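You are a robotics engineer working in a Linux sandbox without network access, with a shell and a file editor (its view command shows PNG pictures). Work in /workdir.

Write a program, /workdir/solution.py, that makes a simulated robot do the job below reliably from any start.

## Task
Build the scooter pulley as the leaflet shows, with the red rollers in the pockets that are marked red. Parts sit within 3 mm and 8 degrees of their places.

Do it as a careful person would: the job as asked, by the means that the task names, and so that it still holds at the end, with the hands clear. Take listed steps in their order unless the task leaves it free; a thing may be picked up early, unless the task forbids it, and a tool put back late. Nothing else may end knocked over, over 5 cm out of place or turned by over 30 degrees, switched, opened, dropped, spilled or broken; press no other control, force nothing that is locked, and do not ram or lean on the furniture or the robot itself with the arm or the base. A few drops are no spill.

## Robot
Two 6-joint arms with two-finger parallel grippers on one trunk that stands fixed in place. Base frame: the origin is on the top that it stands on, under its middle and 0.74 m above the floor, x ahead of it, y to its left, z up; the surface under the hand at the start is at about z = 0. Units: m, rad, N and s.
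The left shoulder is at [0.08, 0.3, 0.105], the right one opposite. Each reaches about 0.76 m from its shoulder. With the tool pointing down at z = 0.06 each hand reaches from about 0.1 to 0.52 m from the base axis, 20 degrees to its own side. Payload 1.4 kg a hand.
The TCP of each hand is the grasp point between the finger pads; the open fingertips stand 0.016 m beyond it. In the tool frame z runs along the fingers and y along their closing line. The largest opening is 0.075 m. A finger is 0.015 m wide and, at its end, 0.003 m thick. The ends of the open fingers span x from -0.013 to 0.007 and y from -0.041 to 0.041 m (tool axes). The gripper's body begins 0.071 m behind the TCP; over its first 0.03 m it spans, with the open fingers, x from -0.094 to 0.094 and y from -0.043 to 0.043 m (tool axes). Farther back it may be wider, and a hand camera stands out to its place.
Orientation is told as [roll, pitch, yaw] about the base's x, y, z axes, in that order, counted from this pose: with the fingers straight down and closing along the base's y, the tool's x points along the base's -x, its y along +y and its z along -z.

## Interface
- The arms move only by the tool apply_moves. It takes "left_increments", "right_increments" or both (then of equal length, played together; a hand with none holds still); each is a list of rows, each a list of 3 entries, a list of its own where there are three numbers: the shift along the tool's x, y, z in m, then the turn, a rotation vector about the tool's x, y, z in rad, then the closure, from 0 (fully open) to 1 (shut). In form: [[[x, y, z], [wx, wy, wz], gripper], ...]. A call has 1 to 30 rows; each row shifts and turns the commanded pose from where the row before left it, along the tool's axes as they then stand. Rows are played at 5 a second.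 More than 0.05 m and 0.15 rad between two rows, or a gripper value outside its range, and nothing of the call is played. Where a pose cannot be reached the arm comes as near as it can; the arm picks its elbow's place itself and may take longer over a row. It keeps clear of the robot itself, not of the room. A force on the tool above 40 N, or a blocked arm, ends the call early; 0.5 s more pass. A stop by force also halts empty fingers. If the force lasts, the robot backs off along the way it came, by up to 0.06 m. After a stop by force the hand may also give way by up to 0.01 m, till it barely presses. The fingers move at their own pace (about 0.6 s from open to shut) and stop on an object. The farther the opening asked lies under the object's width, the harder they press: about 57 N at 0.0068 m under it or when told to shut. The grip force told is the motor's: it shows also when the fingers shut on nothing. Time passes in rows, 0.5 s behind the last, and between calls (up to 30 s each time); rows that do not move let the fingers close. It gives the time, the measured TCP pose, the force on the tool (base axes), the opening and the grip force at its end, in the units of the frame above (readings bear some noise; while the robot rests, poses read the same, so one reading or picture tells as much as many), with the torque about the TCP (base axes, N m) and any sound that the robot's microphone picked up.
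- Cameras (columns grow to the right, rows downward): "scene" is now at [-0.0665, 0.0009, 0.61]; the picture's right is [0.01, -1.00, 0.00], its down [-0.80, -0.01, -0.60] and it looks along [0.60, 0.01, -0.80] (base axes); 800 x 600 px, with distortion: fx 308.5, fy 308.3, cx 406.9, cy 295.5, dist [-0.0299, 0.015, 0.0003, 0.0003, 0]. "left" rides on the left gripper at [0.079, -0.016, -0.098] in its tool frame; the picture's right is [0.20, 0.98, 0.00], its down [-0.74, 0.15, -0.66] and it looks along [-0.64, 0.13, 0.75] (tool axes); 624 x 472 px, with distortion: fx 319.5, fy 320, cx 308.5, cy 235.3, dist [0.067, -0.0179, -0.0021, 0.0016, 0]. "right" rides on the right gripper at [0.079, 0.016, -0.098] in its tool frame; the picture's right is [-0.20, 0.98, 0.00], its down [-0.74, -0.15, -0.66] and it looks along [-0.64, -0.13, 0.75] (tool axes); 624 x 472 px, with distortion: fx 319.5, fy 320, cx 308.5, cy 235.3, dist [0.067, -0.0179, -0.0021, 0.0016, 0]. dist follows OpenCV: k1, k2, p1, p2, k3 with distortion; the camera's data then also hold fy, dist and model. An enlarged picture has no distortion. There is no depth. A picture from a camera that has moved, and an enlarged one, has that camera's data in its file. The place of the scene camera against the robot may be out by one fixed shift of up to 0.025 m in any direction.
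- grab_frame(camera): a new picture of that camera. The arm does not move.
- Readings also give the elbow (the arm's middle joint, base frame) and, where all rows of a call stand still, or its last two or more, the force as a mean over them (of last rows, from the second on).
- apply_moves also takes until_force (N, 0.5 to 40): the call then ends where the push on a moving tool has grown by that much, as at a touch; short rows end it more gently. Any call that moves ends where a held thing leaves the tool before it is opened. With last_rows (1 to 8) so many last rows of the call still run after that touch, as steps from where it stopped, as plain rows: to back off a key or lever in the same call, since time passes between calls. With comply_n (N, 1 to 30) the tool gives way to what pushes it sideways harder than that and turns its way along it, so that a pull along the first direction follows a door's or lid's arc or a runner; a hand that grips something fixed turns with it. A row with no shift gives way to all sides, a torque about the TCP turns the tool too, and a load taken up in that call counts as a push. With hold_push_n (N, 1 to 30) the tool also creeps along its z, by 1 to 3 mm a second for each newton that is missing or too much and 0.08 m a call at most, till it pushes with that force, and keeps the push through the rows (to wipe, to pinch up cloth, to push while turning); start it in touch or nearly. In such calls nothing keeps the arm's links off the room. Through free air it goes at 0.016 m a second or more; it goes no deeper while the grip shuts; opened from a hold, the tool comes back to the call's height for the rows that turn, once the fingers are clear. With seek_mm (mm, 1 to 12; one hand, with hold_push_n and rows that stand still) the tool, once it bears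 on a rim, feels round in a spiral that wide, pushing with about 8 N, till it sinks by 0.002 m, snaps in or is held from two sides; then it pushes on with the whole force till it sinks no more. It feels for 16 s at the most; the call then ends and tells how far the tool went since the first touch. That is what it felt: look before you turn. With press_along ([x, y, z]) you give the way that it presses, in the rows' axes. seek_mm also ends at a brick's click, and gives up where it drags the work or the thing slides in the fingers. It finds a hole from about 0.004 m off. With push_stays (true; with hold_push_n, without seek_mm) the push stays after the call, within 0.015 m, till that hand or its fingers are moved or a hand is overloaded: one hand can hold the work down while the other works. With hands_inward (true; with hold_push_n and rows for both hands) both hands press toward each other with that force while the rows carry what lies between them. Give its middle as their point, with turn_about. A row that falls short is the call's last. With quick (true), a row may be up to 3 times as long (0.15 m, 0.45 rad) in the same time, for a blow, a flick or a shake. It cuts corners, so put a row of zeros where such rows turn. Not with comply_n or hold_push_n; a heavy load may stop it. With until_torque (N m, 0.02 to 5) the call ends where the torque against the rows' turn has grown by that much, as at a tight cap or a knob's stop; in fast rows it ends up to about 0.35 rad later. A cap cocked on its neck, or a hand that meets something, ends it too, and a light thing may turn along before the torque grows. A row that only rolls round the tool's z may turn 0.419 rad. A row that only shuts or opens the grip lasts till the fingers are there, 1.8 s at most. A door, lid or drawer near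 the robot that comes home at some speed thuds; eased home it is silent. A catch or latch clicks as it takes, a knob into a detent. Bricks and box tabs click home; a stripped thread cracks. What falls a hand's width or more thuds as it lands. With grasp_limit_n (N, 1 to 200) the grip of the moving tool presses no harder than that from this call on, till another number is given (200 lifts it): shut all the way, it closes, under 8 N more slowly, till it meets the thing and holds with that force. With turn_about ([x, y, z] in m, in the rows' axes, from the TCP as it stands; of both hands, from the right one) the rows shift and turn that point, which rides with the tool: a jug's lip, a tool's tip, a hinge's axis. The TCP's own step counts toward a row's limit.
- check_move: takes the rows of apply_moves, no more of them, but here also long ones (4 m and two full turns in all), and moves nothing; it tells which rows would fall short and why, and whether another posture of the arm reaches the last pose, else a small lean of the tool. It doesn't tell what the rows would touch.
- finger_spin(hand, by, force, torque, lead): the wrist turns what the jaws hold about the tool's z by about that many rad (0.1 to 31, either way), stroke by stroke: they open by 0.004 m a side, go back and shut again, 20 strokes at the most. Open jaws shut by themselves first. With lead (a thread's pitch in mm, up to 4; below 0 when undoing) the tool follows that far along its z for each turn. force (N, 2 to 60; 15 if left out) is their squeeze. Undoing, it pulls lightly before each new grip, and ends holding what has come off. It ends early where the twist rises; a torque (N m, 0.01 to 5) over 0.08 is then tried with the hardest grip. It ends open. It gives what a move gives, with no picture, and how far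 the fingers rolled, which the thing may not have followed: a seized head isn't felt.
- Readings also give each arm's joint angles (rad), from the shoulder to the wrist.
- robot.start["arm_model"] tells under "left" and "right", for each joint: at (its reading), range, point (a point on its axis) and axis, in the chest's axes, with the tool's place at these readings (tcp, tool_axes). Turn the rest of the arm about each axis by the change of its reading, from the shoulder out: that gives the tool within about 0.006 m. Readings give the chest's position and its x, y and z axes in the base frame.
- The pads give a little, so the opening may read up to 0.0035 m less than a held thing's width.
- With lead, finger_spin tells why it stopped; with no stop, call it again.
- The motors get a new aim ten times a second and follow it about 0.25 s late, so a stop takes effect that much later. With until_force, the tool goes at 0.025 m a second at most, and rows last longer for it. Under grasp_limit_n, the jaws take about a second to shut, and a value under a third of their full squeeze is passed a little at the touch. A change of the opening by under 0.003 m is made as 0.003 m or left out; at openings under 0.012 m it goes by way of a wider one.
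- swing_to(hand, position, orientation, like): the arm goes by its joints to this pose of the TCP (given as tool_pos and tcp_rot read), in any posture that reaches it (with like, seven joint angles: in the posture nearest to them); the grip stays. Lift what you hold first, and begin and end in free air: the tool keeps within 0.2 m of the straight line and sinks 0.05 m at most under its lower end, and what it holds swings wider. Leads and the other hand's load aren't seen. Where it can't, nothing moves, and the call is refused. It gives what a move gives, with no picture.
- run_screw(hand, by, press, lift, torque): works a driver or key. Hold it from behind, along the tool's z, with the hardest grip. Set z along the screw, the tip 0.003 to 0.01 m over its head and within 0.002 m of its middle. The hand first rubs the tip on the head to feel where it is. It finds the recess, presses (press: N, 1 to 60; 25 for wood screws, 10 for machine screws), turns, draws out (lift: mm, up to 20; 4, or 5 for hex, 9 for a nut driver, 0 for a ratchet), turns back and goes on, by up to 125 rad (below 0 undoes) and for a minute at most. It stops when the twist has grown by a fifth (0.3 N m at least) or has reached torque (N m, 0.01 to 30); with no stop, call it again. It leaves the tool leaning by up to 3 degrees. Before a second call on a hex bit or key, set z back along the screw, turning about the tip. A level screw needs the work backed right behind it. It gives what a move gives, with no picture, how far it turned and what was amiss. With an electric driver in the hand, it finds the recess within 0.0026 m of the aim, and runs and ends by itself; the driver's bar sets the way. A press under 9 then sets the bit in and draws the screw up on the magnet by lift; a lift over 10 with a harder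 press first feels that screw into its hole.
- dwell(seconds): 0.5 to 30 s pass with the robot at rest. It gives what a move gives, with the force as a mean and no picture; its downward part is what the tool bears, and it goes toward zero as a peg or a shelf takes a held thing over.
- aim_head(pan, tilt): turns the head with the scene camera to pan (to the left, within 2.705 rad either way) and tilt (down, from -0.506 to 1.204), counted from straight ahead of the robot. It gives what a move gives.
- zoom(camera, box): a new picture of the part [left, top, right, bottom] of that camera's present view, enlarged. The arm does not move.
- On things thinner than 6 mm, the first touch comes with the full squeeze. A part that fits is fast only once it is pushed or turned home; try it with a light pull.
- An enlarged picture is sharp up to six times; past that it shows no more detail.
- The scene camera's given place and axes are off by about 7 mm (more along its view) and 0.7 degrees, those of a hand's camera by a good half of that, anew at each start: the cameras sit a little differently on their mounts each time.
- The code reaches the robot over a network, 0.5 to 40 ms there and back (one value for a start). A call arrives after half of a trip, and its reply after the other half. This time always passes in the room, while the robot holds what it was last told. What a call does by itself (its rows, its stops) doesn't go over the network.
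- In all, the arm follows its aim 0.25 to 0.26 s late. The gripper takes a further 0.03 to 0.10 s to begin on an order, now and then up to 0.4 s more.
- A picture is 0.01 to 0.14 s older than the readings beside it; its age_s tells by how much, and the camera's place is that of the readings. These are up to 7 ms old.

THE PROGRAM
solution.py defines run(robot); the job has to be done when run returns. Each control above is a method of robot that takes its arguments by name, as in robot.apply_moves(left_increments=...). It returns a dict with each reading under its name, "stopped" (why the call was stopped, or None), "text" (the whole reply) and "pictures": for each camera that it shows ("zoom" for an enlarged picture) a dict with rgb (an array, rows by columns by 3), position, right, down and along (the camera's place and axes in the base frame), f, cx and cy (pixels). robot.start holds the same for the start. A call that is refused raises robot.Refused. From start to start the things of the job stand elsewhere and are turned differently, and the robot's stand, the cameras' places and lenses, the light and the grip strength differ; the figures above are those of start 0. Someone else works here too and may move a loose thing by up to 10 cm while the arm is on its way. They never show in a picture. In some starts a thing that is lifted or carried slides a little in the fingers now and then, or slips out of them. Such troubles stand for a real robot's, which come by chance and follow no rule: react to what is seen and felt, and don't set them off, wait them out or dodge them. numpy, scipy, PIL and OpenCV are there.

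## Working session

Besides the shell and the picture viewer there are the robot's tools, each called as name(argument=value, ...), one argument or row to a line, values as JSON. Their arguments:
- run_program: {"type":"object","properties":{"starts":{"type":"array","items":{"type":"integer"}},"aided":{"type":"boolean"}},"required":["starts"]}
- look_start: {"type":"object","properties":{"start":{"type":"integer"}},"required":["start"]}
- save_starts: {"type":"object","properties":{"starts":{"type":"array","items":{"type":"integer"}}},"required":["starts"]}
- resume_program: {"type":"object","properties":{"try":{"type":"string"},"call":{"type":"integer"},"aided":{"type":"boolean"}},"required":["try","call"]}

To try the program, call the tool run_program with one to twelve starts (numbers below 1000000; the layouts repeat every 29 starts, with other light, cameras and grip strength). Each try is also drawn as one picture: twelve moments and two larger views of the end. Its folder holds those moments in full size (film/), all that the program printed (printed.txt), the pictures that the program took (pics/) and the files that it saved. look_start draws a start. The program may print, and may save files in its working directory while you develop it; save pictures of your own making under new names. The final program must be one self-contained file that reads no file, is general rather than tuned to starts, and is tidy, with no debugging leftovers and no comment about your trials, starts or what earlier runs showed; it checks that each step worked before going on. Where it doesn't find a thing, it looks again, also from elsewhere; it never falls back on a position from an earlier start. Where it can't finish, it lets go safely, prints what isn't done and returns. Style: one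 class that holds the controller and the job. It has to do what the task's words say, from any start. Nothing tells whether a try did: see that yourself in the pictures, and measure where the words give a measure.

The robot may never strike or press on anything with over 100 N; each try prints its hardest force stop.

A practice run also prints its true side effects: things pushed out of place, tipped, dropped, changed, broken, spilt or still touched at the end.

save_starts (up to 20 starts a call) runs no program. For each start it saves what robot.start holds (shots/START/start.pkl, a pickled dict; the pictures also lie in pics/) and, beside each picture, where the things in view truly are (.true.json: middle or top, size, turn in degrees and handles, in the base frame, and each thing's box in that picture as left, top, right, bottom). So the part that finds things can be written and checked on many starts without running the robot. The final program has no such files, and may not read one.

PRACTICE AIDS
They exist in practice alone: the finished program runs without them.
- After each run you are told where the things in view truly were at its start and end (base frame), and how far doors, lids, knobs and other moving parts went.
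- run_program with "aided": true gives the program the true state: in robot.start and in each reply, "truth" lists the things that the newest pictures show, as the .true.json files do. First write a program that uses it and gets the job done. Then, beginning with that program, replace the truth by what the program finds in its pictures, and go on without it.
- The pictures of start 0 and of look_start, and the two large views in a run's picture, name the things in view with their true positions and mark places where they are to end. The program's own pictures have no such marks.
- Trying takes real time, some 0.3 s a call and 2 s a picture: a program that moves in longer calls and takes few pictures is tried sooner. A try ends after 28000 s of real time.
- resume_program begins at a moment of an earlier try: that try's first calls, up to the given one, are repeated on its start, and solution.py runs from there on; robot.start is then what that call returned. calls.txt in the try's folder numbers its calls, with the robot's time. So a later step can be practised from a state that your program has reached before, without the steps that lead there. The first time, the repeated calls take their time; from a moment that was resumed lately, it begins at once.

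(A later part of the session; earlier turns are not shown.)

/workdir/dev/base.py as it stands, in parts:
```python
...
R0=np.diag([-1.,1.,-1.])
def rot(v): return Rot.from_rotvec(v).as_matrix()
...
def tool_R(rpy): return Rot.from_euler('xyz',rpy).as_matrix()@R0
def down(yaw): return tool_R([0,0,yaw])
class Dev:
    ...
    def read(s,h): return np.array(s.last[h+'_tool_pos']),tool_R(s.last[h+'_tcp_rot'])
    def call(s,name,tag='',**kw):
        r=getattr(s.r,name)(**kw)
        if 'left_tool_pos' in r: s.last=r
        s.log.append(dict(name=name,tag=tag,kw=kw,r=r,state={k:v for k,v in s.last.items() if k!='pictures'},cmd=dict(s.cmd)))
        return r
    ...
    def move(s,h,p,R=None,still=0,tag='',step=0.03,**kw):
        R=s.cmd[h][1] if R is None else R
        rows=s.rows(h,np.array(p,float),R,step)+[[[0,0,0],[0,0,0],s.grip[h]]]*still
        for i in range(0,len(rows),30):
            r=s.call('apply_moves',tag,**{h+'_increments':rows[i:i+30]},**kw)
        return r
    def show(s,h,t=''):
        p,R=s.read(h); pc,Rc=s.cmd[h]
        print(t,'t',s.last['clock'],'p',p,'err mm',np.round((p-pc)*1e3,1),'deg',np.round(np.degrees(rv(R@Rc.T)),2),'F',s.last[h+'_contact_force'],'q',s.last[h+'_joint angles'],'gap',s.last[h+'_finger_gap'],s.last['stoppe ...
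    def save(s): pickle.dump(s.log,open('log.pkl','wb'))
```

```bash
cd /workdir; cut -c1-900 runs/003_start0/printed.txt | head -102 | cut -c1-420; ls runs/003_start0 runs/003_start0/pics | head -60; head -20 runs/003_start0/calls.txt | cut -c1-200
```

```text
clock: 2.2
left_tool_pos: [0.3348, 0.0866, 0.1407]
left_tcp_rot: [-0.007, 0.0, -0.004]
left_contact_force: [-1.6, 1.3, -0.4]
left_wrist_torque: [0.01, -0.01, 0.0]
left_finger_gap: 0.075
left_grasp_force: 0.1
left_joint angles: [0.588, 0.445, 0.0, 1.218, 1.477, 1.566, 0.585]
left_elbow: [0.1711, 0.2259, 0.3431]
right_tool_pos: [0.3051, -0.2954, 0.1272]
right_tcp_rot: [0.009, 0.005, -0.002]
right_contact_force: [-0.1, -0.3, 0.3]
right_wrist_torque: [-0.04, -0.02, 0.0]
right_finger_gap: 0.075
right_grasp_force: 0.0
right_joint angles: [0.01, 0.07, 0.0, 1.745, 1.332, 1.562, 0.012]
right_elbow: [0.0979, -0.3, 0.3678]
left joints allow a turn about the tool's z of: [2.793, -1.396]
chest position: [0.0, -0.0001, 0.1049]
chest axes: [[1.0, 0.0, 0.0], [0.0, 1.0, 0.0], [0.0, 0.0, 1.0]]
head pan, tilt: [0.01, 0.932]
dict_keys(['stopped', 'text', 'clock', 'left_tool_pos', 'left_tcp_rot', 'left_contact_force', 'left_wrist_torque', 'left_finger_gap', 'left_grasp_force', 'left_joint angles', 'left_elbow', 'right_tool_pos', 'right_tcp_rot', 'right_contact_force', 'right_wrist_torque', 'right_finger_gap', 'right_grasp_force', 'right_joint angles', 'right_elbow', "left joints allow a turn about the tool's z of", 'chest position', 'ches
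 t 2.2 p [0.3348 0.0866 0.1407] err mm [-1.2  0.6  0.7] deg [-0.4   0.   -0.23] F [-1.6, 1.3, -0.4] q [0.588, 0.445, 0.0, 1.218, 1.477, 1.566, 0.585] gap 0.075 None
dwell t 3.7 p [0.3348 0.0862 0.1407] err mm [-1.2  0.2  0.7] deg [-0.4   0.   -0.23] F [-1.4, 0.8, -1.2] q [0.588, 0.443, 0.0, 1.218, 1.477, 1.564, 0.585] gap 0.075 None
clock: 3.7
left_tool_pos: [0.3348, 0.0862, 0.1407]
left_tcp_rot: [-0.007, 0.0, -0.004]
left_contact_force: [-1.4, 0.8, -1.2]
left_mean force: [-1.34, 1.09, -1.01]
left_wrist_torque: [0.0, 0.01, -0.04]
left_finger_gap: 0.075
left_grasp_force: 0.1
left_joint angles: [0.588, 0.443, 0.0, 1.218, 1.477, 1.564, 0.585]
left_elbow: [0.1711, 0.2259, 0.3431]
right_tool_pos: [0.3051, -0.2953, 0.1272]
right_tcp_rot: [0.009, 0.005, 0.0]
right_contact_force: [-0.6, 0.2, 0.1]
right_mean force: [0.01, 0.0, 0.12]
right_wrist_torque: [-0.03, 0.03, -0.02]
right_finger_gap: 0.075
right_grasp_force: 0.0
right_joint angles: [0.01, 0.07, 0.0, 1.745, 1.332, 1.562, 0.012]
right_elbow: [0.0979, -0.3, 0.3678]
chest position: [0.0, -0.0001, 0.1049]
chest axes: [[1.0, 0.0, 0.0], [0.0, 1.0, 0.0], [0.0, 0.0, 1.0]]
head pan, tilt: [0.01, 0.932]
 t 4.7 p [0.3367 0.0854 0.1073] err mm [ 0.7 -0.6  2.3] deg [-0.29  0.11 -0.11] F [1.6, -1.4, 0.1] q [0.588, 0.443, 0.0, 1.351, 1.346, 1.564, 0.585] gap 0.075 None
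dict_keys(['stopped', 'text', 'taken', 'truth', 'pictures']) taken
 t 8.2 p [0.3376 0.0871 0.1029] err mm [ 1.6  1.1 -2.1] deg [0.3  0.51 0.8 ] F [2.4, -1.3, 0.2] q [0.747, 0.421, 0.0, 1.401, 1.33, 1.569, -0.84] gap 0.075 None
dict_keys(['stopped', 'text', 'taken', 'truth', 'pictures']) taken
 t 13.3 p [0.3365 0.0839 0.1034] err mm [ 0.5 -2.1 -1.6] deg [ 0.19  0.49 -0.69] F [2.5, -1.0, -0.1] q [0.538, 0.309, 0.0, 1.552, 1.29, 1.569, 1.525] gap 0.075 None
dict_keys(['stopped', 'text', 'taken', 'truth', 'pictures']) taken
 t 15.9 p [0.3358 0.0884 0.106 ] err mm [-0.2  2.4  1. ] deg [-0.11 -0.12  0.52] F [-1.5, 1.3, -1.6] q [0.585, 0.431, 0.0, 1.374, 1.335, 1.571, 0.593] gap 0.075 None
ax0 1 t 16.6 p [0.3358 0.0882 0.1062] err mm [-1.2  2.2  1.2] deg [-0.11 -0.12  0.46] F [-0.2, 0.5, 0.2] q [0.585, 0.433, 0.0, 1.372, 1.335, 1.571, 0.59] gap 0.075 None
ax0 1 t 17.4 p [0.3378 0.0871 0.1069] err mm [-0.2  1.1  1.9] deg [-0.23 -0.23  0.29] F [-1.4, 1.4, -0.5] q [0.583, 0.44, 0.0, 1.358, 1.339, 1.571, 0.588] gap 0.075 None
ax0 1 t 18.1 p [0.3397 0.0872 0.1072] err mm [0.7 1.2 2.2] deg [-0.23 -0.29  0.23] F [-0.2, 0.5, 0.5] q [0.581, 0.443, 0.0, 1.351, 1.34, 1.571, 0.585] gap 0.075 None
ax0 1 t 18.9 p [0.3394 0.0869 0.1071] err mm [-0.6  0.9  2.1] deg [-0.23 -0.29  0.23] F [-0.6, -0.3, -0.5] q [0.583, 0.443, 0.0, 1.351, 1.34, 1.571, 0.586] gap 0.075 None
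ax0 1 t 19.6 p [0.3396 0.0873 0.1072] err mm [-1.4  1.3  2.2] deg [-0.23 -0.17  0.11] F [-2.0, 1.4, -0.1] q [0.581, 0.445, 0.0, 1.347, 1.344, 1.571, 0.585] gap 0.075 None
ax0 1 t 20.4 p [0.3401 0.0869 0.1066] err mm [-1.9  0.9  1.6] deg [-0.11 -0.17  0.23] F [-1.4, 1.3, -0.5] q [0.581, 0.45, 0.0, 1.346, 1.344, 1.571, 0.585] gap 0.075 None
ax0 1 t 21.1 p [0.3412 0.0868 0.1067] err mm [-1.8  0.8  1.7] deg [-0.23 -0.17  0.11] F [-1.9, 0.7, -1.4] q [0.579, 0.454, 0.0, 1.339, 1.346, 1.571, 0.581] gap 0.075 None
ax0 1 t 21.9 p [0.3416 0.0869 0.1061] err mm [-2.4  0.9  1.1] deg [-0.11 -0.17  0.11] F [-1.4, 0.6, -0.2] q [0.579, 0.456, 0.0, 1.339, 1.344, 1.571, 0.581] gap 0.075 None
ax0 -1 t 22.7 p [0.3417 0.0867 0.1062] err mm [-1.3  0.7  1.2] deg [-0.23 -0.17 -0.  ] F [-1.0, 0.7, -0.5] q [0.579, 0.454, 0.0, 1.339, 1.344, 1.571, 0.581] gap 0.075 None
ax0 -1 t 23.4 p [0.3414 0.0866 0.1062] err mm [-0.6  0.6  1.2] deg [-0.11 -0.17 -0.  ] F [-1.3, 0.1, -0.4] q [0.579, 0.454, 0.0, 1.339, 1.344, 1.571, 0.581] gap 0.075 None
ax0 -1 t 24.1 p [0.3413 0.0864 0.1063] err mm [0.3 0.4 1.3] deg [-0.11 -0.17 -0.  ] F [-0.4, -0.1, 0.2] q [0.581, 0.454, 0.0, 1.339, 1.344, 1.571, 0.581] gap 0.075 None
ax0 -1 t 24.9 p [0.341  0.086  0.1062] err mm [1.  0.  1.2] deg [-0.11 -0.17 -0.06] F [1.3, -0.3, -0.3] q [0.583, 0.454, 0.0, 1.339, 1.344, 1.571, 0.581] gap 0.075 None
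ax0 -1 t 25.6 p [0.3407 0.0856 0.1062] err mm [ 1.7 -0.4  1.2] deg [-0.23 -0.17 -0.06] F [0.7, -0.8, 0.7] q [0.583, 0.454, 0.0, 1.339, 1.344, 1.571, 0.581] gap 0.075 None
ax0 -1 t 26.4 p [0.3396 0.0862 0.1053] err mm [1.6 0.2 0.3] deg [ 0.    0.   -0.11] F [1.9, -1.4, 0.3] q [0.585, 0.454, 0.0, 1.344, 1.344, 1.571, 0.581] gap 0.075 None
ax0 -1 t 27.1 p [0.3386 0.0869 0.1044] err mm [ 1.6  0.9 -0.6] deg [ 0.11  0.17 -0.11] F [2.9, -1.3, 1.0] q [0.585, 0.454, 0.0, 1.349, 1.344, 1.571, 0.581] gap 0.075 None
ax0 -1 t 27.9 p [0.3381 0.0868 0.104 ] err mm [ 2.1  0.8 -1. ] deg [ 0.23  0.29 -0.17] F [0.7, -0.5, 1.3] q [0.585, 0.454, 0.0, 1.351, 1.344, 1.571, 0.581] gap 0.075 None
ax1 1 t 28.6 p [0.3372 0.0874 0.1031] err mm [ 1.2  0.4 -1.9] deg [ 0.29  0.46 -0.17] F [2.6, -1.1, 0.1] q [0.585, 0.454, 0.0, 1.356, 1.344, 1.571, 0.581] gap 0.075 None
ax1 1 t 29.4 p [0.336  0.0884 0.1022] err mm [ 0.   0.4 -2.8] deg [ 0.4   0.57 -0.23] F [1.4, -1.3, 1.0] q [0.585, 0.449, 0.0, 1.367, 1.339, 1.571, 0.581] gap 0.075 None
ax1 1 t 30.1 p [0.336  0.0885 0.1022] err mm [ 0.  -0.5 -2.8] deg [ 0.4   0.57 -0.23] F [1.5, 0.0, 0.7] q [0.585, 0.447, 0.0, 1.367, 1.339, 1.571, 0.581] gap 0.075 None
ax1 1 t 30.9 p [0.3362 0.089  0.1023] err mm [ 0.2 -1.  -2.7] deg [ 0.4   0.57 -0.12] F [1.3, -1.2, 0.5] q [0.583, 0.447, 0.0, 1.368, 1.339, 1.571, 0.581] gap 0.075 None
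ax1 1 t 31.6 p [0.3353 0.09   0.1023] err mm [-0.7 -1.  -2.7] deg [ 0.4   0.57 -0.12] F [2.5, -1.6, 1.0] q [0.583, 0.443, 0.0, 1.374, 1.337, 1.571, 0.579] gap 0.075 None
ax1 1 t 32.4 p [0.3351 0.0911 0.1024] err mm [-0.9 -0.9 -2.6] deg [ 0.4   0.57 -0.12] F [0.7, -1.5, 0.5] q [0.579, 0.44, 0.0, 1.379, 1.335, 1.571, 0.579] gap 0.075 None
ax1 1 t 33.1 p [0.3353 0.0916 0.1023] err mm [-0.7 -1.4 -2.7] deg [ 0.4   0.57 -0.12] F [0.8, -0.8, 0.8] q [0.578, 0.44, 0.0, 1.379, 1.337, 1.571, 0.576] gap 0.075 None
ax1 1 t 33.9 p [0.3357 0.0927 0.1026] err mm [-0.3 -1.3 -2.4] deg [ 0.4   0.57 -0.12] F [1.9, -0.3, 0.1] q [0.574, 0.436, 0.0, 1.381, 1.335, 1.571, 0.574] gap 0.075 None
ax1 -1 t 34.6 p [0.3356 0.0926 0.1026] err mm [-0.4 -0.4 -2.4] deg [ 0.4   0.57 -0.12] F [1.2, -1.0, 0.4] q [0.576, 0.436, 0.0, 1.381, 1.335, 1.571, 0.574] gap 0.075 None
ax1 -1 t 35.4 p [0.3353 0.0923 0.1026] err mm [-0.7  0.3 -2.4] deg [ 0.4   0.57 -0.12] F [0.0, 0.0, 0.4] q [0.576, 0.438, 0.0, 1.381, 1.335, 1.571, 0.574] gap 0.075 None
ax1 -1 t 36.1 p [0.3354 0.0924 0.1024] err mm [-0.6  1.4 -2.6] deg [ 0.4   0.57 -0.12] F [-0.3, 0.0, -0.6] q [0.576, 0.438, 0.0, 1.381, 1.335, 1.571, 0.574] gap 0.075 None
ax1 -1 t 36.9 p [0.3348 0.0913 0.1022] err mm [-1.2  1.3 -2.8] deg [ 0.4   0.57 -0.29] F [0.6, -0.8, 0.0] q [0.579, 0.438, 0.0, 1.381, 1.335, 1.571, 0.576] gap 0.075 None
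ax1 -1 t 37.6 p [0.3348 0.0912 0.1022] err mm [-1.2  2.2 -2.8] deg [ 0.4   0.57 -0.29] F [0.0, 0.9, -0.3] q [0.581, 0.438, 0.0, 1.381, 1.337, 1.571, 0.576] gap 0.075 None
ax1 -1 t 38.4 p [0.3346 0.091  0.1022] err mm [-1.4  3.  -2.8] deg [ 0.4   0.57 -0.29] F [-1.1, -0.2, -1.0] q [0.581, 0.438, 0.0, 1.381, 1.337, 1.571, 0.576] gap 0.075 None
ax1 -1 t 39.1 p [0.3339 0.09   0.1023] err mm [-2.1  3.  -2.7] deg [ 0.4   0.57 -0.29] F [0.3, 0.1, -1.0] q [0.585, 0.438, 0.0, 1.381, 1.335, 1.571, 0.578] gap 0.075 None
ax1 -1 t 39.9 p [0.3349 0.0889 0.1037] err mm [-1.1  2.9 -1.3] deg [ 0.17  0.29 -0.29] F [-0.6, 0.7, -1.1] q [0.585, 0.438, 0.0, 1.374, 1.337, 1.571, 0.579] gap 0.075 None
ax2 1 t 40.6 p [0.3355 0.0885 0.1047] err mm [-0.5  2.5 -1.3] deg [ 0.06  0.23 -0.29] F [-1.1, 2.0, 0.1] q [0.585, 0.438, 0.0, 1.37, 1.337, 1.571, 0.579] gap 0.075 None
ax2 1 t 41.4 p [0.3353 0.0887 0.1048] err mm [-0.7  2.7 -2.2] deg [ 0.06  0.23 -0.29] F [-0.8, 1.0, 0.3] q [0.585, 0.438, 0.0, 1.37, 1.339, 1.571, 0.579] gap 0.075 None
ax2 1 t 42.1 p [0.3359 0.0881 0.1071] err mm [-0.1  2.1 -0.9] deg [ 0.11  0.11 -0.29] F [-1.1, 1.5, -0.5] q [0.585, 0.438, 0.0, 1.36, 1.346, 1.571, 0.579] gap 0.075 None
ax2 1 t 42.9 p [0.3352 0.0881 0.1072] err mm [-0.8  2.1 -1.8] deg [ 0.12  0.17 -0.29] F [-0.9, 0.4, -0.7] q [0.586, 0.438, 0.0, 1.36, 1.347, 1.571, 0.581] gap 0.075 None
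ax2 1 t 43.6 p [0.3351 0.0882 0.1084] err mm [-0.9  2.2 -1.6] deg [ 0.12  0.17 -0.29] F [-1.2, 0.5, 0.6] q [0.586, 0.438, 0.0, 1.356, 1.351, 1.571, 0.581] gap 0.075 None
ax2 1 t 44.4 p [0.3359 0.0878 0.1101] err mm [-0.1  1.8 -0.9] deg [ 0.    0.   -0.29] F [-0.9, 1.3, -0.8] q [0.586, 0.438, 0.0, 1.347, 1.356, 1.571, 0.581] gap 0.075 None
ax2 1 t 45.1 p [0.3355 0.0882 0.1106] err mm [-0.5  2.2 -1.4] deg [ 0.    0.11 -0.29] F [-0.8, 1.6, -0.6] q [0.586, 0.438, 0.0, 1.346, 1.36, 1.571, 0.579] gap 0.075 None
ax2 1 t 45.9 p [0.336  0.0879 0.1123] err mm [ 0.   1.9 -0.7] deg [ 0.    0.   -0.29] F [-0.1, -0.6, 0.7] q [0.586, 0.438, 0.0, 1.34, 1.363, 1.571, 0.579] gap 0.075 None
ax2 -1 t 46.6 p [0.3361 0.0877 0.1121] err mm [0.1 1.7 0.1] deg [-0.11 -0.11 -0.29] F [-0.7, 0.2, -0.5] q [0.586, 0.438, 0.0, 1.34, 1.363, 1.571, 0.579] gap 0.075 None
ax2 -1 t 47.4 p [0.3363 0.0876 0.112 ] err mm [0.3 1.6 1. ] deg [-0.11 -0.11 -0.29] F [-0.6, 0.1, -1.3] q [0.586, 0.438, 0.0, 1.34, 1.361, 1.571, 0.579] gap 0.075 None
ax2 -1 t 48.1 p [0.3364 0.0875 0.112 ] err mm [0.4 1.5 2. ] deg [-0.11 -0.11 -0.29] F [0.5, -0.8, -0.8] q [0.586, 0.438, 0.0, 1.34, 1.361, 1.571, 0.579] gap 0.075 None
ax2 -1 t 48.9 p [0.3368 0.0872 0.112 ] err mm [0.8 1.2 3. ] deg [-0.17 -0.23 -0.29] F [0.2, 0.3, -0.1] q [0.586, 0.438, 0.0, 1.34, 1.36, 1.571, 0.581] gap 0.075 None
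ax2 -1 t 49.6 p [0.3371 0.0875 0.1102] err mm [1.1 1.5 2.2] deg [-0.17 -0.23 -0.29] F [-0.2, -0.3, 0.2] q [0.585, 0.438, 0.0, 1.347, 1.353, 1.571, 0.579] gap 0.075 None
ax2 -1 t 50.4 p [0.3368 0.0871 0.1095] err mm [0.8 1.1 2.5] deg [-0.12 -0.23 -0.29] F [0.6, -1.3, 0.0] q [0.586, 0.438, 0.0, 1.349, 1.349, 1.571, 0.579] gap 0.075 None
ax2 -1 t 51.1 p [0.3372 0.0877 0.108 ] err mm [1.2 1.7 2. ] deg [-0.12 -0.23 -0.23] F [0.4, 0.4, 0.0] q [0.585, 0.438, 0.0, 1.356, 1.344, 1.571, 0.579] gap 0.075 None
ax2 -1 t 51.9 p [0.3371 0.0872 0.107 ] err mm [1.1 1.2 2. ] deg [-0.12 -0.23 -0.29] F [0.7, -0.5, 1.4] q [0.585, 0.438, 0.0, 1.36, 1.34, 1.571, 0.581] gap 0.075 None
 t 53.8 p [0.3368 0.0871 0.1063] err mm [0.8 1.1 1.3] deg [-0.12 -0.23 -0.23] F [0.2, 0.0, -0.4] q [0.586, 0.438, 0.0, 1.363, 1.337, 1.571, 0.583] gap 0.0 None
runs/003_start0:
calls.txt
film
film.png
log.pkl
pics
printed.txt
solution.py

runs/003_start0/pics:
000_left.json
000_left.png
000_right.json
000_right.png
000_scene.json
000_scene.png
004_left.json
004_left.png
005_zoom.json
005_zoom.png
006_zoom.json
006_zoom.png
009_left.json
009_left.png
010_zoom.json
010_zoom.png
011_zoom.json
011_zoom.png
014_left.json
014_left.png
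015_zoom.json
015_zoom.png
016_zoom.json
016_zoom.png
018_zoom.json
018_zoom.png
075_left.json
075_left.png
076_zoom.json
076_zoom.png
1 2.2 s apply_moves
2 3.7 s dwell
3 4.7 s apply_moves
4 4.7 s grab_frame
5 4.8 s zoom
6 4.8 s zoom
7 8.2 s apply_moves
8 8.2 s grab_frame
9 8.3 s zoom
10 8.4 s zoom
11 13.3 s apply_moves
12 13.4 s grab_frame
13 13.4 s zoom
14 13.5 s zoom
15 15.9 s apply_moves
16 15.9 s zoom
17 16.6 s apply_moves
18 17.4 s apply_moves
19 18.1 s apply_moves
20 18.9 s apply_moves
```

View /workdir/runs/003_start0/pics/004_left.png

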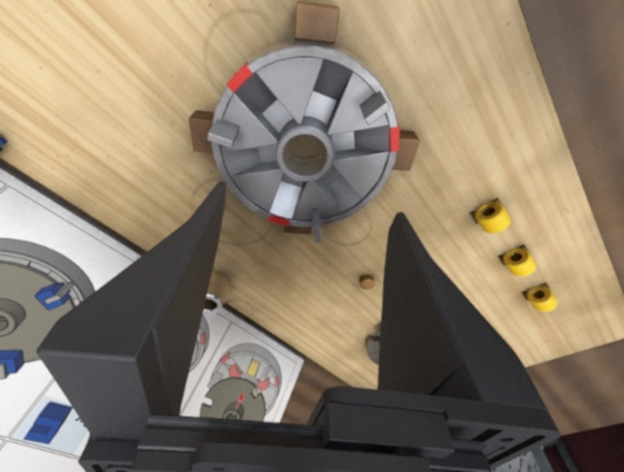

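View /workdir/runs/003_start0/pics/005_zoom.png

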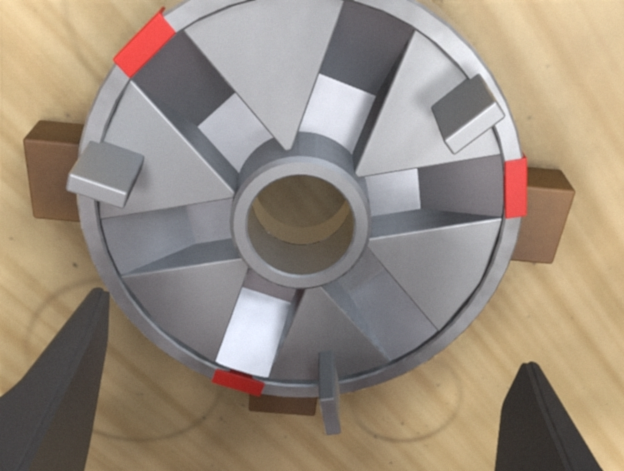

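View /workdir/runs/003_start0/pics/011_zoom.png

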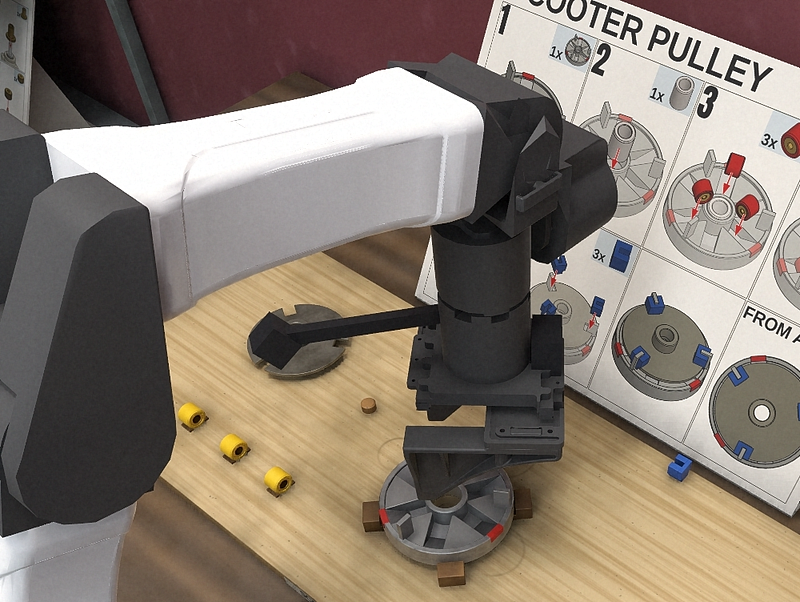

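View /workdir/runs/003_start0/pics/076_zoom.png

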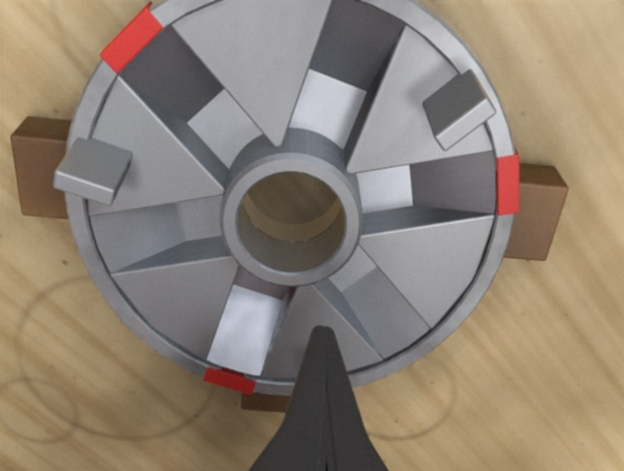

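```bash
cd /workdir
python - <<'EOF'
import pickle,numpy as np
exec(open('dev/base.py').read())
L=pickle.load(open('runs/003_start0/log.pkl','rb'))
for s in (0,1,4,16):
  st=pickle.load(open(f'shots/{s}/start.pkl','rb'))
  for h in('left','right'):
    m=st['arm_model'][h]
    # zero pose
    P=np.array(m['point']);A=np.array(m['axis']);at=np.array(m['at']);T=np.eye(4);T[:3,3]=m['tcp'];T[:3,:3]=np.array(m['tool_axes']).T
    def tw(a,p,q):
        M=np.eye(4);M[:3,:3]=rot(a*q);M[:3,3]=p-M[:3,:3]@p;return M
    q0=np.array([0,0,0,np.pi/2,np.pi/2,np.pi/2,0])
    M=np.eye(4);out=[]
    for i in range(7):
        out.append((M[:3,:3]@P[i]+M[:3,3],M[:3,:3]@A[i])); M=M@tw(A[i],P[i],q0[i]-at[i])
    if s==0 or h=='left':
      print(s,h,st['chest position'],m['range']==pickle.load(open(f'shots/0/start.pkl','rb'))['arm_model'][h]['range'])
      for o in out:print('  ',o[0],o[1])
      print((M@T)[:3])
    p=st['pictures'][h];R=tool_R(st[h+'_tcp_rot'])
    print('cam',R.T@(p['position']-st[h+'_tool_pos']),R.T@p['right'],R.T@p['along'],p['f'],p['cx'],p['cy'],p['dist'],p['rgb'].shape)
  p=st['pictures']['scene'];print('scene',p['f'],p['cx'],p['cy'],p['dist'],p['rgb'].shape)
EOF
```

```text
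0 left [0.0, -0.0001, 0.1049] True
   [ 0.06    0.3    -0.0409] [ 0.  0. -1.]
   [0.08 0.3  0.  ] [-0.0001  1.      0.    ]
   [0.08 0.3  0.  ] [0. 0. 0.]
   [0.08  0.3   0.264] [-0.0001  1.      0.    ]
   [0.325 0.3   0.324] [-0.0001  1.      0.    ]
   [0.3645 0.3    0.25  ] [ 1.      0.     -0.0002]
   [0.325  0.3    0.2147] [0.0002 0.0001 1.    ]
[[-1.      0.     -0.0002  0.281 ]
 [-0.0001  1.     -0.0001  0.3   ]
 [ 0.0002 -0.0001 -1.      0.0837]]
cam [ 0.078 -0.015 -0.098] [0.2015 0.9794 0.0001] [-0.6424  0.1321  0.755 ] 319.5 308.5 235.3 [ 0.067  -0.0179 -0.0021  0.0016  0.    ] (472, 624, 3)
0 right [0.0, -0.0001, 0.1049] True
   [ 0.06   -0.3    -0.0409] [0. 0. 1.]
   [ 0.08 -0.3   0.  ] [0. 1. 0.]
   [ 0.08 -0.3   0.  ] [0. 0. 0.]
   [ 0.08  -0.3    0.264] [0. 1. 0.]
   [ 0.325  -0.2999  0.324 ] [ 0.  1. -0.]
   [ 0.3645 -0.3     0.25  ] [-1.      0.     -0.0001]
   [ 0.325  -0.3     0.2147] [ 0.0001  0.0001 -1.    ]
[[-1.      0.      0.0001  0.2811]
 [ 0.      1.      0.0001 -0.3   ]
 [-0.0001  0.0001 -1.      0.0837]]
cam [ 0.0785  0.0156 -0.099 ] [-0.2025  0.9792  0.0022] [-0.642  -0.1344  0.7548] 319.5 308.5 235.3 [ 0.067  -0.0179 -0.0021  0.0016  0.    ] (472, 624, 3)
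scene 308.5 406.9 295.5 [-0.0299  0.015   0.0003  0.0003  0.    ] (600, 800, 3)
1 left [0.0001, -0.0001, 0.1051] True
   [ 0.06    0.3    -0.0409] [ 0.  0. -1.]
   [ 0.08  0.3  -0.  ] [-0.0001  1.      0.    ]
   [0.08 0.3  0.  ] [0. 0. 0.]
   [0.08  0.3   0.264] [-0.0001  1.      0.    ]
   [0.325 0.3   0.324] [-0.0001  1.     -0.    ]
   [0.3645 0.3    0.25  ] [1.     0.0001 0.    ]
   [0.325  0.3    0.2147] [-0. -0.  1.]
[[-1.      0.      0.      0.281 ]
 [ 0.      1.      0.      0.3   ]
 [ 0.      0.     -1.      0.0838]]
cam [ 0.0781 -0.0152 -0.0975] [ 0.2035  0.9791 -0.0009] [-0.6438  0.1345  0.7533] 319.5 308.5 235.3 [ 0.067  -0.0179 -0.0021  0.0016  0.    ] (472, 624, 3)
cam [ 0.0784  0.0157 -0.099 ] [-0.203   0.9792  0.0001] [-0.6427 -0.1334  0.7544] 319.5 308.5 235.3 [ 0.067  -0.0179 -0.0021  0.0016  0.    ] (472, 624, 3)
scene 309.2 406.9 295.5 [-0.0299  0.015   0.0003  0.0003  0.    ] (600, 800, 3)
4 left [-0.0, 0.0, 0.1049] True
   [ 0.06    0.3    -0.0409] [ 0.  0. -1.]
   [0.08 0.3  0.  ] [-0.  1.  0.]
   [0.08 0.3  0.  ] [0. 0. 0.]
   [0.08  0.3   0.264] [-0.  1.  0.]
   [0.325 0.3   0.324] [-0.  1.  0.]
   [0.3645 0.3    0.25  ] [ 1.      0.     -0.0001]
   [0.325  0.3    0.2147] [ 0.     -0.0001  1.    ]
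[[-1.     -0.0001 -0.      0.281 ]
 [-0.0001  1.      0.0001  0.3   ]
 [ 0.      0.0001 -1.      0.0837]]
cam [ 0.0781 -0.0151 -0.098 ] [0.2034 0.9791 0.0011] [-0.6415  0.1325  0.7556] 319.5 308.5 235.3 [ 0.067  -0.0179 -0.0021  0.0016  0.    ] (472, 624, 3)
cam [ 0.0786  0.0157 -0.0987] [-0.2025  0.9792  0.0008] [-0.6421 -0.1334  0.755 ] 319.5 308.5 235.3 [ 0.067  -0.0179 -0.0021  0.0016  0.    ] (472, 624, 3)
scene 329.9 406.9 295.5 [-0.0299  0.015   0.0003  0.0003  0.    ] (600, 800, 3)
16 left [-0.0, 0.0002, 0.1049] True
   [ 0.06    0.3    -0.0409] [ 0.  0. -1.]
   [0.08   0.2999 0.    ] [-0.0001  1.      0.    ]
   [0.08   0.2999 0.    ] [0. 0. 0.]
   [0.08  0.3   0.264] [-0.0001  1.      0.    ]
   [0.3249 0.2999 0.324 ] [-0.0001  1.      0.    ]
   [0.3645 0.3001 0.25  ] [ 1.      0.0001 -0.    ]
   [0.325  0.3    0.2147] [-0. -0.  1.]
[[-1.     -0.      0.      0.281 ]
 [-0.0001  1.      0.      0.3001]
 [-0.      0.     -1.      0.0838]]
cam [ 0.0784 -0.0153 -0.0977] [ 0.2043  0.9789 -0.0008] [-0.6414  0.1345  0.7553] 319.5 308.5 235.3 [ 0.067  -0.0179 -0.0021  0.0016  0.    ] (472, 624, 3)
cam [ 0.0794  0.0158 -0.0982] [-0.2019  0.9794  0.0006] [-0.643  -0.133   0.7543] 319.5 308.5 235.3 [ 0.067  -0.0179 -0.0021  0.0016  0.    ] (472, 624, 3)
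scene 321.5 406.9 295.5 [-0.0299  0.015   0.0003  0.0003  0.    ] (600, 800, 3)
```

```bash
cd /workdir; cat >> dev/base.py <<'EOF'
def Rx(a): c,s=np.cos(a),np.sin(a); return np.array([[1,0,0],[0,c,-s],[0,s,c]])
def Ry(a): c,s=np.cos(a),np.sin(a); return np.array([[c,0,s],[0,1,0],[-s,0,c]])
def Rz(a): c,s=np.cos(a),np.sin(a); return np.array([[c,-s,0],[s,c,0],[0,0,1]])
def box_at(pic,P,size):
    d=np.asarray(P)-pic['position']; z=d@pic['along']; u=pic['cx']+pic['f']*(d@pic['right'])/z; v=pic['cy']+pic['f']*(d@pic['down'])/z
    H,W=pic['rgb'].shape[:2]; w=max(W/12,size/z*pic['f']/2*W/H); hh=w*H/W
    u=np.clip(u,w,W-w); v=np.clip(v,hh,H-hh)
    return [int(u-w),int(v-hh),int(u+w),int(v+hh)]
EOF
cat > dev/e2.py <<'EOF'
def run(robot):
    d=Dev(robot); h='left'
    TT=robot.start['truth']
    T={t['name']:t for t in TT}
    def look(P,size,tag):
        pic=d.call('grab_frame',tag,camera=h)['pictures'][h]
        d.call('zoom',tag,camera=h,box=box_at(pic,P,size))
    def aim(P,R,back):
        P=np.array(P); p=P-R@np.array([-0.03,0,back]); d.move(h,p,R); d.show(h)
    c=np.array(T['pulley sheave']['centre'])
    for yaw,z in ((0,0.08),(0.9,0.08),(-0.8,0.08),(-1.7,0.08),(-2.4,0.08)):
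        d.move(h,[c[0],c[1],z+0.02],down(yaw)); d.move(h,[c[0],c[1],z],down(yaw)); d.show(h); look(c,0.11,'sheave')
    d.move(h,[c[0],c[1],0.13],down(-0.5))
    sh=[t for t in TT if t['name']=='guide shoe']; sh=min(sh,key=lambda t:t['centre'][0])
    for yaw in (-2.2,-1.4,-0.6,0.2):
        P=np.array(sh['centre']); d.move(h,[P[0],P[1],0.1],down(yaw)); d.move(h,[P[0],P[1],0.06],down(yaw)); d.show(h); look(P,0.045,'shoe')
    P=np.array(T['pulley boss']['centre'])
    d.move(h,d.cmd[h][0]+[0,0,0.06])
    for yaw in (-0.7,):
        d.move(h,[P[0]-.04,P[1]+.04,0.12],down(yaw));d.move(h,[P[0]-.02,P[1]+.02,0.07],down(yaw)); d.show(h); look(P,0.05,'boss')
    d.move(h,d.cmd[h][0]+[0,0,0.05])
    P=np.array(T['ramp plate']['centre'])
    for yaw in (-0.7,0.5):
        d.move(h,[P[0]-.03,P[1],0.1],down(yaw));d.move(h,[P[0]-.03,P[1],0.07],down(yaw)); d.show(h); look(P,0.1,'plate')
    d.move(h,d.cmd[h][0]+[0,0,0.05])
    P=np.array([0.4,0.267,0.024])
    for yaw in (-0.7,0.87):
        d.move(h,[P[0],P[1],0.1],down(yaw));d.move(h,[P[0],P[1],0.06],down(yaw)); d.show(h); look(P,0.045,'roller')
    d.move(h,[0.25,0.1,0.13],down(-0.8))
    sc=robot.start['pictures']['scene']
    R=Rz(-0.9)@Ry(-1.35)@R0
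    for roll in (0,1.57,-1.57):
        d.move(h,[0.3,-0.02,0.3],R@Rz(roll)); d.show(h)
        d.call('zoom','hand',camera='scene',box=box_at(sc,d.cmd[h][0]-d.cmd[h][1][:,2]*0.11,0.3))
    d.grip[h]=0.75;d.move(h,[0.3,-0.02,0.3],R@Rz(1.57)); d.show(h)
    d.call('zoom','hand',camera='scene',box=box_at(sc,d.cmd[h][0]-d.cmd[h][1][:,2]*0.03,0.13))
    d.move(h,[0.3,-0.02,0.3],R); d.show(h)
    d.call('zoom','hand',camera='scene',box=box_at(sc,d.cmd[h][0]-d.cmd[h][1][:,2]*0.03,0.13))
    d.save()
EOF
cat dev/base.py dev/e2.py > solution.py
```

```text
(no output)
```

run_program(
  starts=[0],
  aided=true,
)

```text
start 0: the program ran to its end; ended at 79 s after 71 calls; force stops 0; side effects: none; picture: runs/004_start0/film.png
truly, at the start (base frame, m): red roller middle [0.206, 0.031, 0.024], turned -40.0 degrees; yellow roller middle [0.365, 0.224, 0.024], turned -40.0 degrees; red roller middle [0.171, -0.011, 0.024], turned -40.0 degrees; yellow roller middle [0.4, 0.267, 0.024], turned -40.0 degrees; red roller middle [0.136, -0.053, 0.024], turned -40.0 degrees; yellow roller middle [0.435, 0.309, 0.024], turned -40.0 degrees; pulley boss middle [0.476, 0.033, 0.029], turned 7.0 degrees; ramp plate middle [0.528, 0.232, 0.03], turned -130.0 degrees; guide shoe middle [0.201, -0.049, 0.023], turned 131.0 degrees; guide shoe middle [0.375, -0.1, 0.023], turned 52.0 degrees; guide shoe middle [0.222, -0.165, 0.023], turned 139.0 degrees; pulley sheave middle [0.336, 0.086, 0.037], turned -130.0 degrees; pulley board middle [0.351, 0.073, 0.015], turned -130.0 degrees; leaflet middle [0.548, -0.089, 0.133], turned -130.0 degrees
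truly, at the end (base frame, m): red roller middle [0.206, 0.031, 0.024], turned -40.0 degrees; yellow roller middle [0.298, 0.155, 0.024], turned -59.0 degrees; red roller middle [0.171, -0.011, 0.024], turned -40.0 degrees; red roller middle [0.136, -0.053, 0.024], turned -40.0 degrees; ramp plate middle [0.528, 0.232, 0.03], turned -130.0 degrees; guide shoe middle [0.201, -0.049, 0.023], turned 131.0 degrees; guide shoe middle [0.375, -0.1, 0.023], turned 52.0 degrees; guide shoe middle [0.222, -0.165, 0.023], turned 139.0 degrees; pulley sheave middle [0.336, 0.086, 0.037], turned -130.0 degrees; pulley board middle [0.351, 0.073, 0.015], turned -130.0 degrees; leaflet middle [0.548, -0.089, 0.133], turned -130.0 degrees
 deg [0.42 0.39 0.8 ] F [1.5, -0.6, -0.3] q [0.784, 0.298, 0.0, 1.667, 1.187, 1.573, -1.602] gap 0.075 None
 t 24.5 p [ 0.2022 -0.0496  0.0642] err mm [ 1.2 -0.6  4.2] deg [-0.93 -0.32  0.75] F [-0.2, -0.4, 1.2] q [1.278, 0.508, 0.0, 1.426, 1.192, 1.571, -0.911] gap 0.075 None
 t 27.5 p [ 0.202  -0.0499  0.0665] err mm [ 1.  -0.9  6.5] deg [-0.77 -0.25 -0.17] F [1.0, -0.6, 0.2] q [1.208, 0.585, 0.0, 1.297, 1.246, 1.571, -0.195] gap 0.075 None
 t 30.5 p [ 0.1997 -0.049   0.0567] err mm [-1.3  0.  -3.3] deg [ 0.16  0.24 -0.63] F [0.9, -1.4, 1.0] q [1.131, 0.578, 0.0, 1.347, 1.22, 1.569, 0.52] gap 0.075 None
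 t 33.5 p [ 0.2004 -0.0518  0.0618] err mm [-0.6 -2.8  1.8] deg [-0.37 -0.19 -0.46] F [0.8, -1.1, 0.7] q [1.08, 0.466, 0.0, 1.501, 1.169, 1.569, 1.271] gap 0.075 None
 t 37.5 p [0.3798 0.0224 0.0709] err mm [-76.2 -30.6   0.9] deg [-0.25 -0.19 17.53] F [-3.7, 3.1, -2.2] q [0.686, 0.822, 0.0, 0.883, 1.429, 1.571, 0.291] gap 0.075 None
 t 41.3 p [0.3742 0.2015 0.0475] err mm [-123.8  -30.5  -22.5] deg [-0.57 -1.27 17.65] F [1.7, 0.4, 1.8] q [0.316, 0.398, 0.0, 1.651, 1.068, 1.573, -0.079] gap 0.075 None
 t 44.7 p [0.373  0.2029 0.0467] err mm [-125.   -29.1  -23.3] deg [-0.62 -1.19 16.72] F [0.9, -0.8, 1.1] q [0.187, 0.314, 0.0, 1.772, 1.031, 1.567, 0.979] gap 0.075 None
 t 49.2 p [0.2666 0.2076 0.0335] err mm [-133.4  -59.4  -26.5] deg [-0.93 -0.98 17.76] F [0.7, 0.1, 0.6] q [0.412, 0.04, 0.0, 2.154, 0.925, 1.566, 0.024] gap 0.075 None
 t 53.6 p [0.2685 0.2086 0.0343] err mm [-131.5  -58.4  -25.7] deg [-0.58 -0.72 17.02] F [-0.9, -1.1, 0.9] q [0.218, -0.101, 0.0, 2.292, 0.935, 1.567, 1.386] gap 0.075 None
 t 60.1 p [ 0.2561 -0.0967  0.2722] err mm [-43.9 -76.7 -27.8] deg [-0.2  -0.05 17.14] F [0.3, -1.9, 0.8] q [1.349, -0.094, 0.0, 1.887, 0.073, 2.299, 0.201] gap 0.075 None
 t 63.5 p [ 0.2561 -0.0924  0.2794] err mm [-43.9 -72.4 -20.6] deg [-1.06 -0.19 17.57] F [0.4, -0.6, 0.9] q [1.463, -0.005, 0.0, 1.943, -0.056, 2.412, -1.321] gap 0.075 None
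 t 69.6 p [ 0.2553 -0.0951  0.2708] err mm [-44.7 -75.1 -29.2] deg [ 0.81 -0.83 17.21] F [0.6, -2.2, 1.3] q [1.26, -0.229, 0.0, 2.175, -0.098, 2.218, 1.719] gap 0.075 None
 t 75.8 p [ 0.2555 -0.0933  0.2782] err mm [-44.5 -73.3 -21.8] deg [-1.39 -0.04 17.46] F [-0.5, 0.9, -0.5] q [1.464, -0.002, 0.0, 1.948, -0.066, 2.412, -1.319] gap 0.0191 None
 t 79.2 p [ 0.2554 -0.0962  0.2735] err mm [-44.6 -76.2 -26.5] deg [-0.07 -0.81 17.42] F [-0.7, -2.3, 0.5] q [1.356, -0.096, 0.0, 1.89, 0.063, 2.313, 0.187] gap 0.0191 None
```

```bash
cd /workdir; python - <<'EOF'
import pickle,numpy as np
exec(open('dev/base.py').read())
L=pickle.load(open('runs/004_start0/log.pkl','rb'))
std=set(L[0]['r'].keys())
for i,e in enumerate(L):
    r=e['r']
    if e['name']=='apply_moves':
        extra={k:v for k,v in r.items() if k not in std}
        p=np.array(r['left_tool_pos'])
        if 28<i<44 or extra or r['stopped']: print(i,len(e['kw']['left_increments']),r['clock'],np.round((p-e['cmd']['left'][0])*1e3,1),r['left_joint angles'],r['stopped'],extra)
    elif e['name']=='zoom': print(i,e['tag'],end='; ')
EOF
ls runs/004_start0/pics/*.png | xargs -n1 basename | tr '\n' ' '
```

```text
3 sheave; 7 sheave; 11 sheave; 15 sheave; 19 sheave; 24 shoe; 28 shoe; 29 7 29.6 [-1.9  1.4 -9. ] [1.131, 0.579, 0.0, 1.215, 1.368, 1.567, 0.518] None {}
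30 2 30.5 [-1.3  0.  -3.3] [1.131, 0.578, 0.0, 1.347, 1.22, 1.569, 0.52] None {}
32 shoe; 33 7 32.6 [-0.9 -2.6 -4.8] [1.08, 0.466, 0.0, 1.368, 1.312, 1.569, 1.269] None {}
34 2 33.5 [-0.6 -2.8  1.8] [1.08, 0.466, 0.0, 1.501, 1.169, 1.569, 1.271] None {}
36 shoe; 37 2 34.6 [-1.4  1.4 -8.8] [1.075, 0.464, 0.0, 1.307, 1.391, 1.569, 1.269] None {}
38 9 36.5 [-80.3 -37.7   0. ] [0.696, 0.691, 0.0, 0.911, 1.525, 1.569, 0.302] None {'left hand out of reach, approached as far as the arm can': 'row 7 (row 7: joint 4 at its end (1 is at the shoulder); short by 0.029 m and 0.105 rad)'}
39 2 37.5 [-76.2 -30.6   0.9] [0.686, 0.822, 0.0, 0.883, 1.429, 1.571, 0.291] None {}
41 boss; 42 2 38.6 [-74.7 -32.5 -25.4] [0.688, 0.834, 0.0, 0.764, 1.52, 1.571, 0.291] None {'left hand out of reach, approached as far as the arm can': 'row 2 (row 2: joint 4 at its end (1 is at the shoulder); short by 0.024 m and 0.0 rad)'}
43 7 40.5 [-125.6  -30.4  -29.9] [0.316, 0.396, 0.0, 1.566, 1.18, 1.573, -0.077] None {}
46 plate; 50 plate; 55 roller; 59 roller; 62 hand; 64 hand; 66 hand; 68 hand; 70 hand; 000_left.png 000_right.png 000_scene.png 003_left.png 004_zoom.png 008_left.png 009_zoom.png 013_left.png 014_zoom.png 017_left.png 018_zoom.png 022_left.png 023_zoom.png 028_left.png 029_zoom.png 032_left.png 033_zoom.png 037_left.png 038_zoom.png 041_left.png 042_zoom.png 047_left.png 048_zoom.png 053_left.png 054_zoom.png 057_left.png 058_zoom.png 063_left.png 064_zoom.png 068_left.png 069_zoom.png 073_zoom.png 075_zoom.png 078_zoom.png 081_zoom.png 083_zoom.png 
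```

```bash
cd /workdir; cat > dev/mont.py <<'EOF'
import sys
from PIL import Image
def mont(files,out,cols=3,scale=1.0):
    ims=[Image.open(f).convert('RGB') if isinstance(f,str) else Image.fromarray(f) for f in files]
    w=int(max(i.width for i in ims)*scale);h=int(max(i.height for i in ims)*scale)
    M=Image.new('RGB',(w*min(cols,len(ims)),h*((len(ims)+cols-1)//cols)))
    for k,i in enumerate(ims): M.paste(i.resize((int(i.width*scale),int(i.height*scale)),Image.LANCZOS),(w*(k%cols),h*(k//cols)))
    M.save(out)
if __name__=='__main__': mont(sys.argv[4:],sys.argv[1],int(sys.argv[2]),float(sys.argv[3]))
EOF
P=runs/004_start0/pics; python dev/mont.py pics/m1.png 2 1 $P/029_zoom.png $P/033_zoom.png $P/038_zoom.png $P/042_zoom.png;  python dev/mont.py pics/m2.png 3 0.75 $P/073_zoom.png $P/075_zoom.png $P/078_zoom.png $P/081_zoom.png $P/083_zoom.png $P/048_zoom.png; python dev/mont.py pics/m3.png 2 1 $P/004_zoom.png $P/009_zoom.png $P/014_zoom.png $P/018_zoom.png
```

```text
(no output)
```

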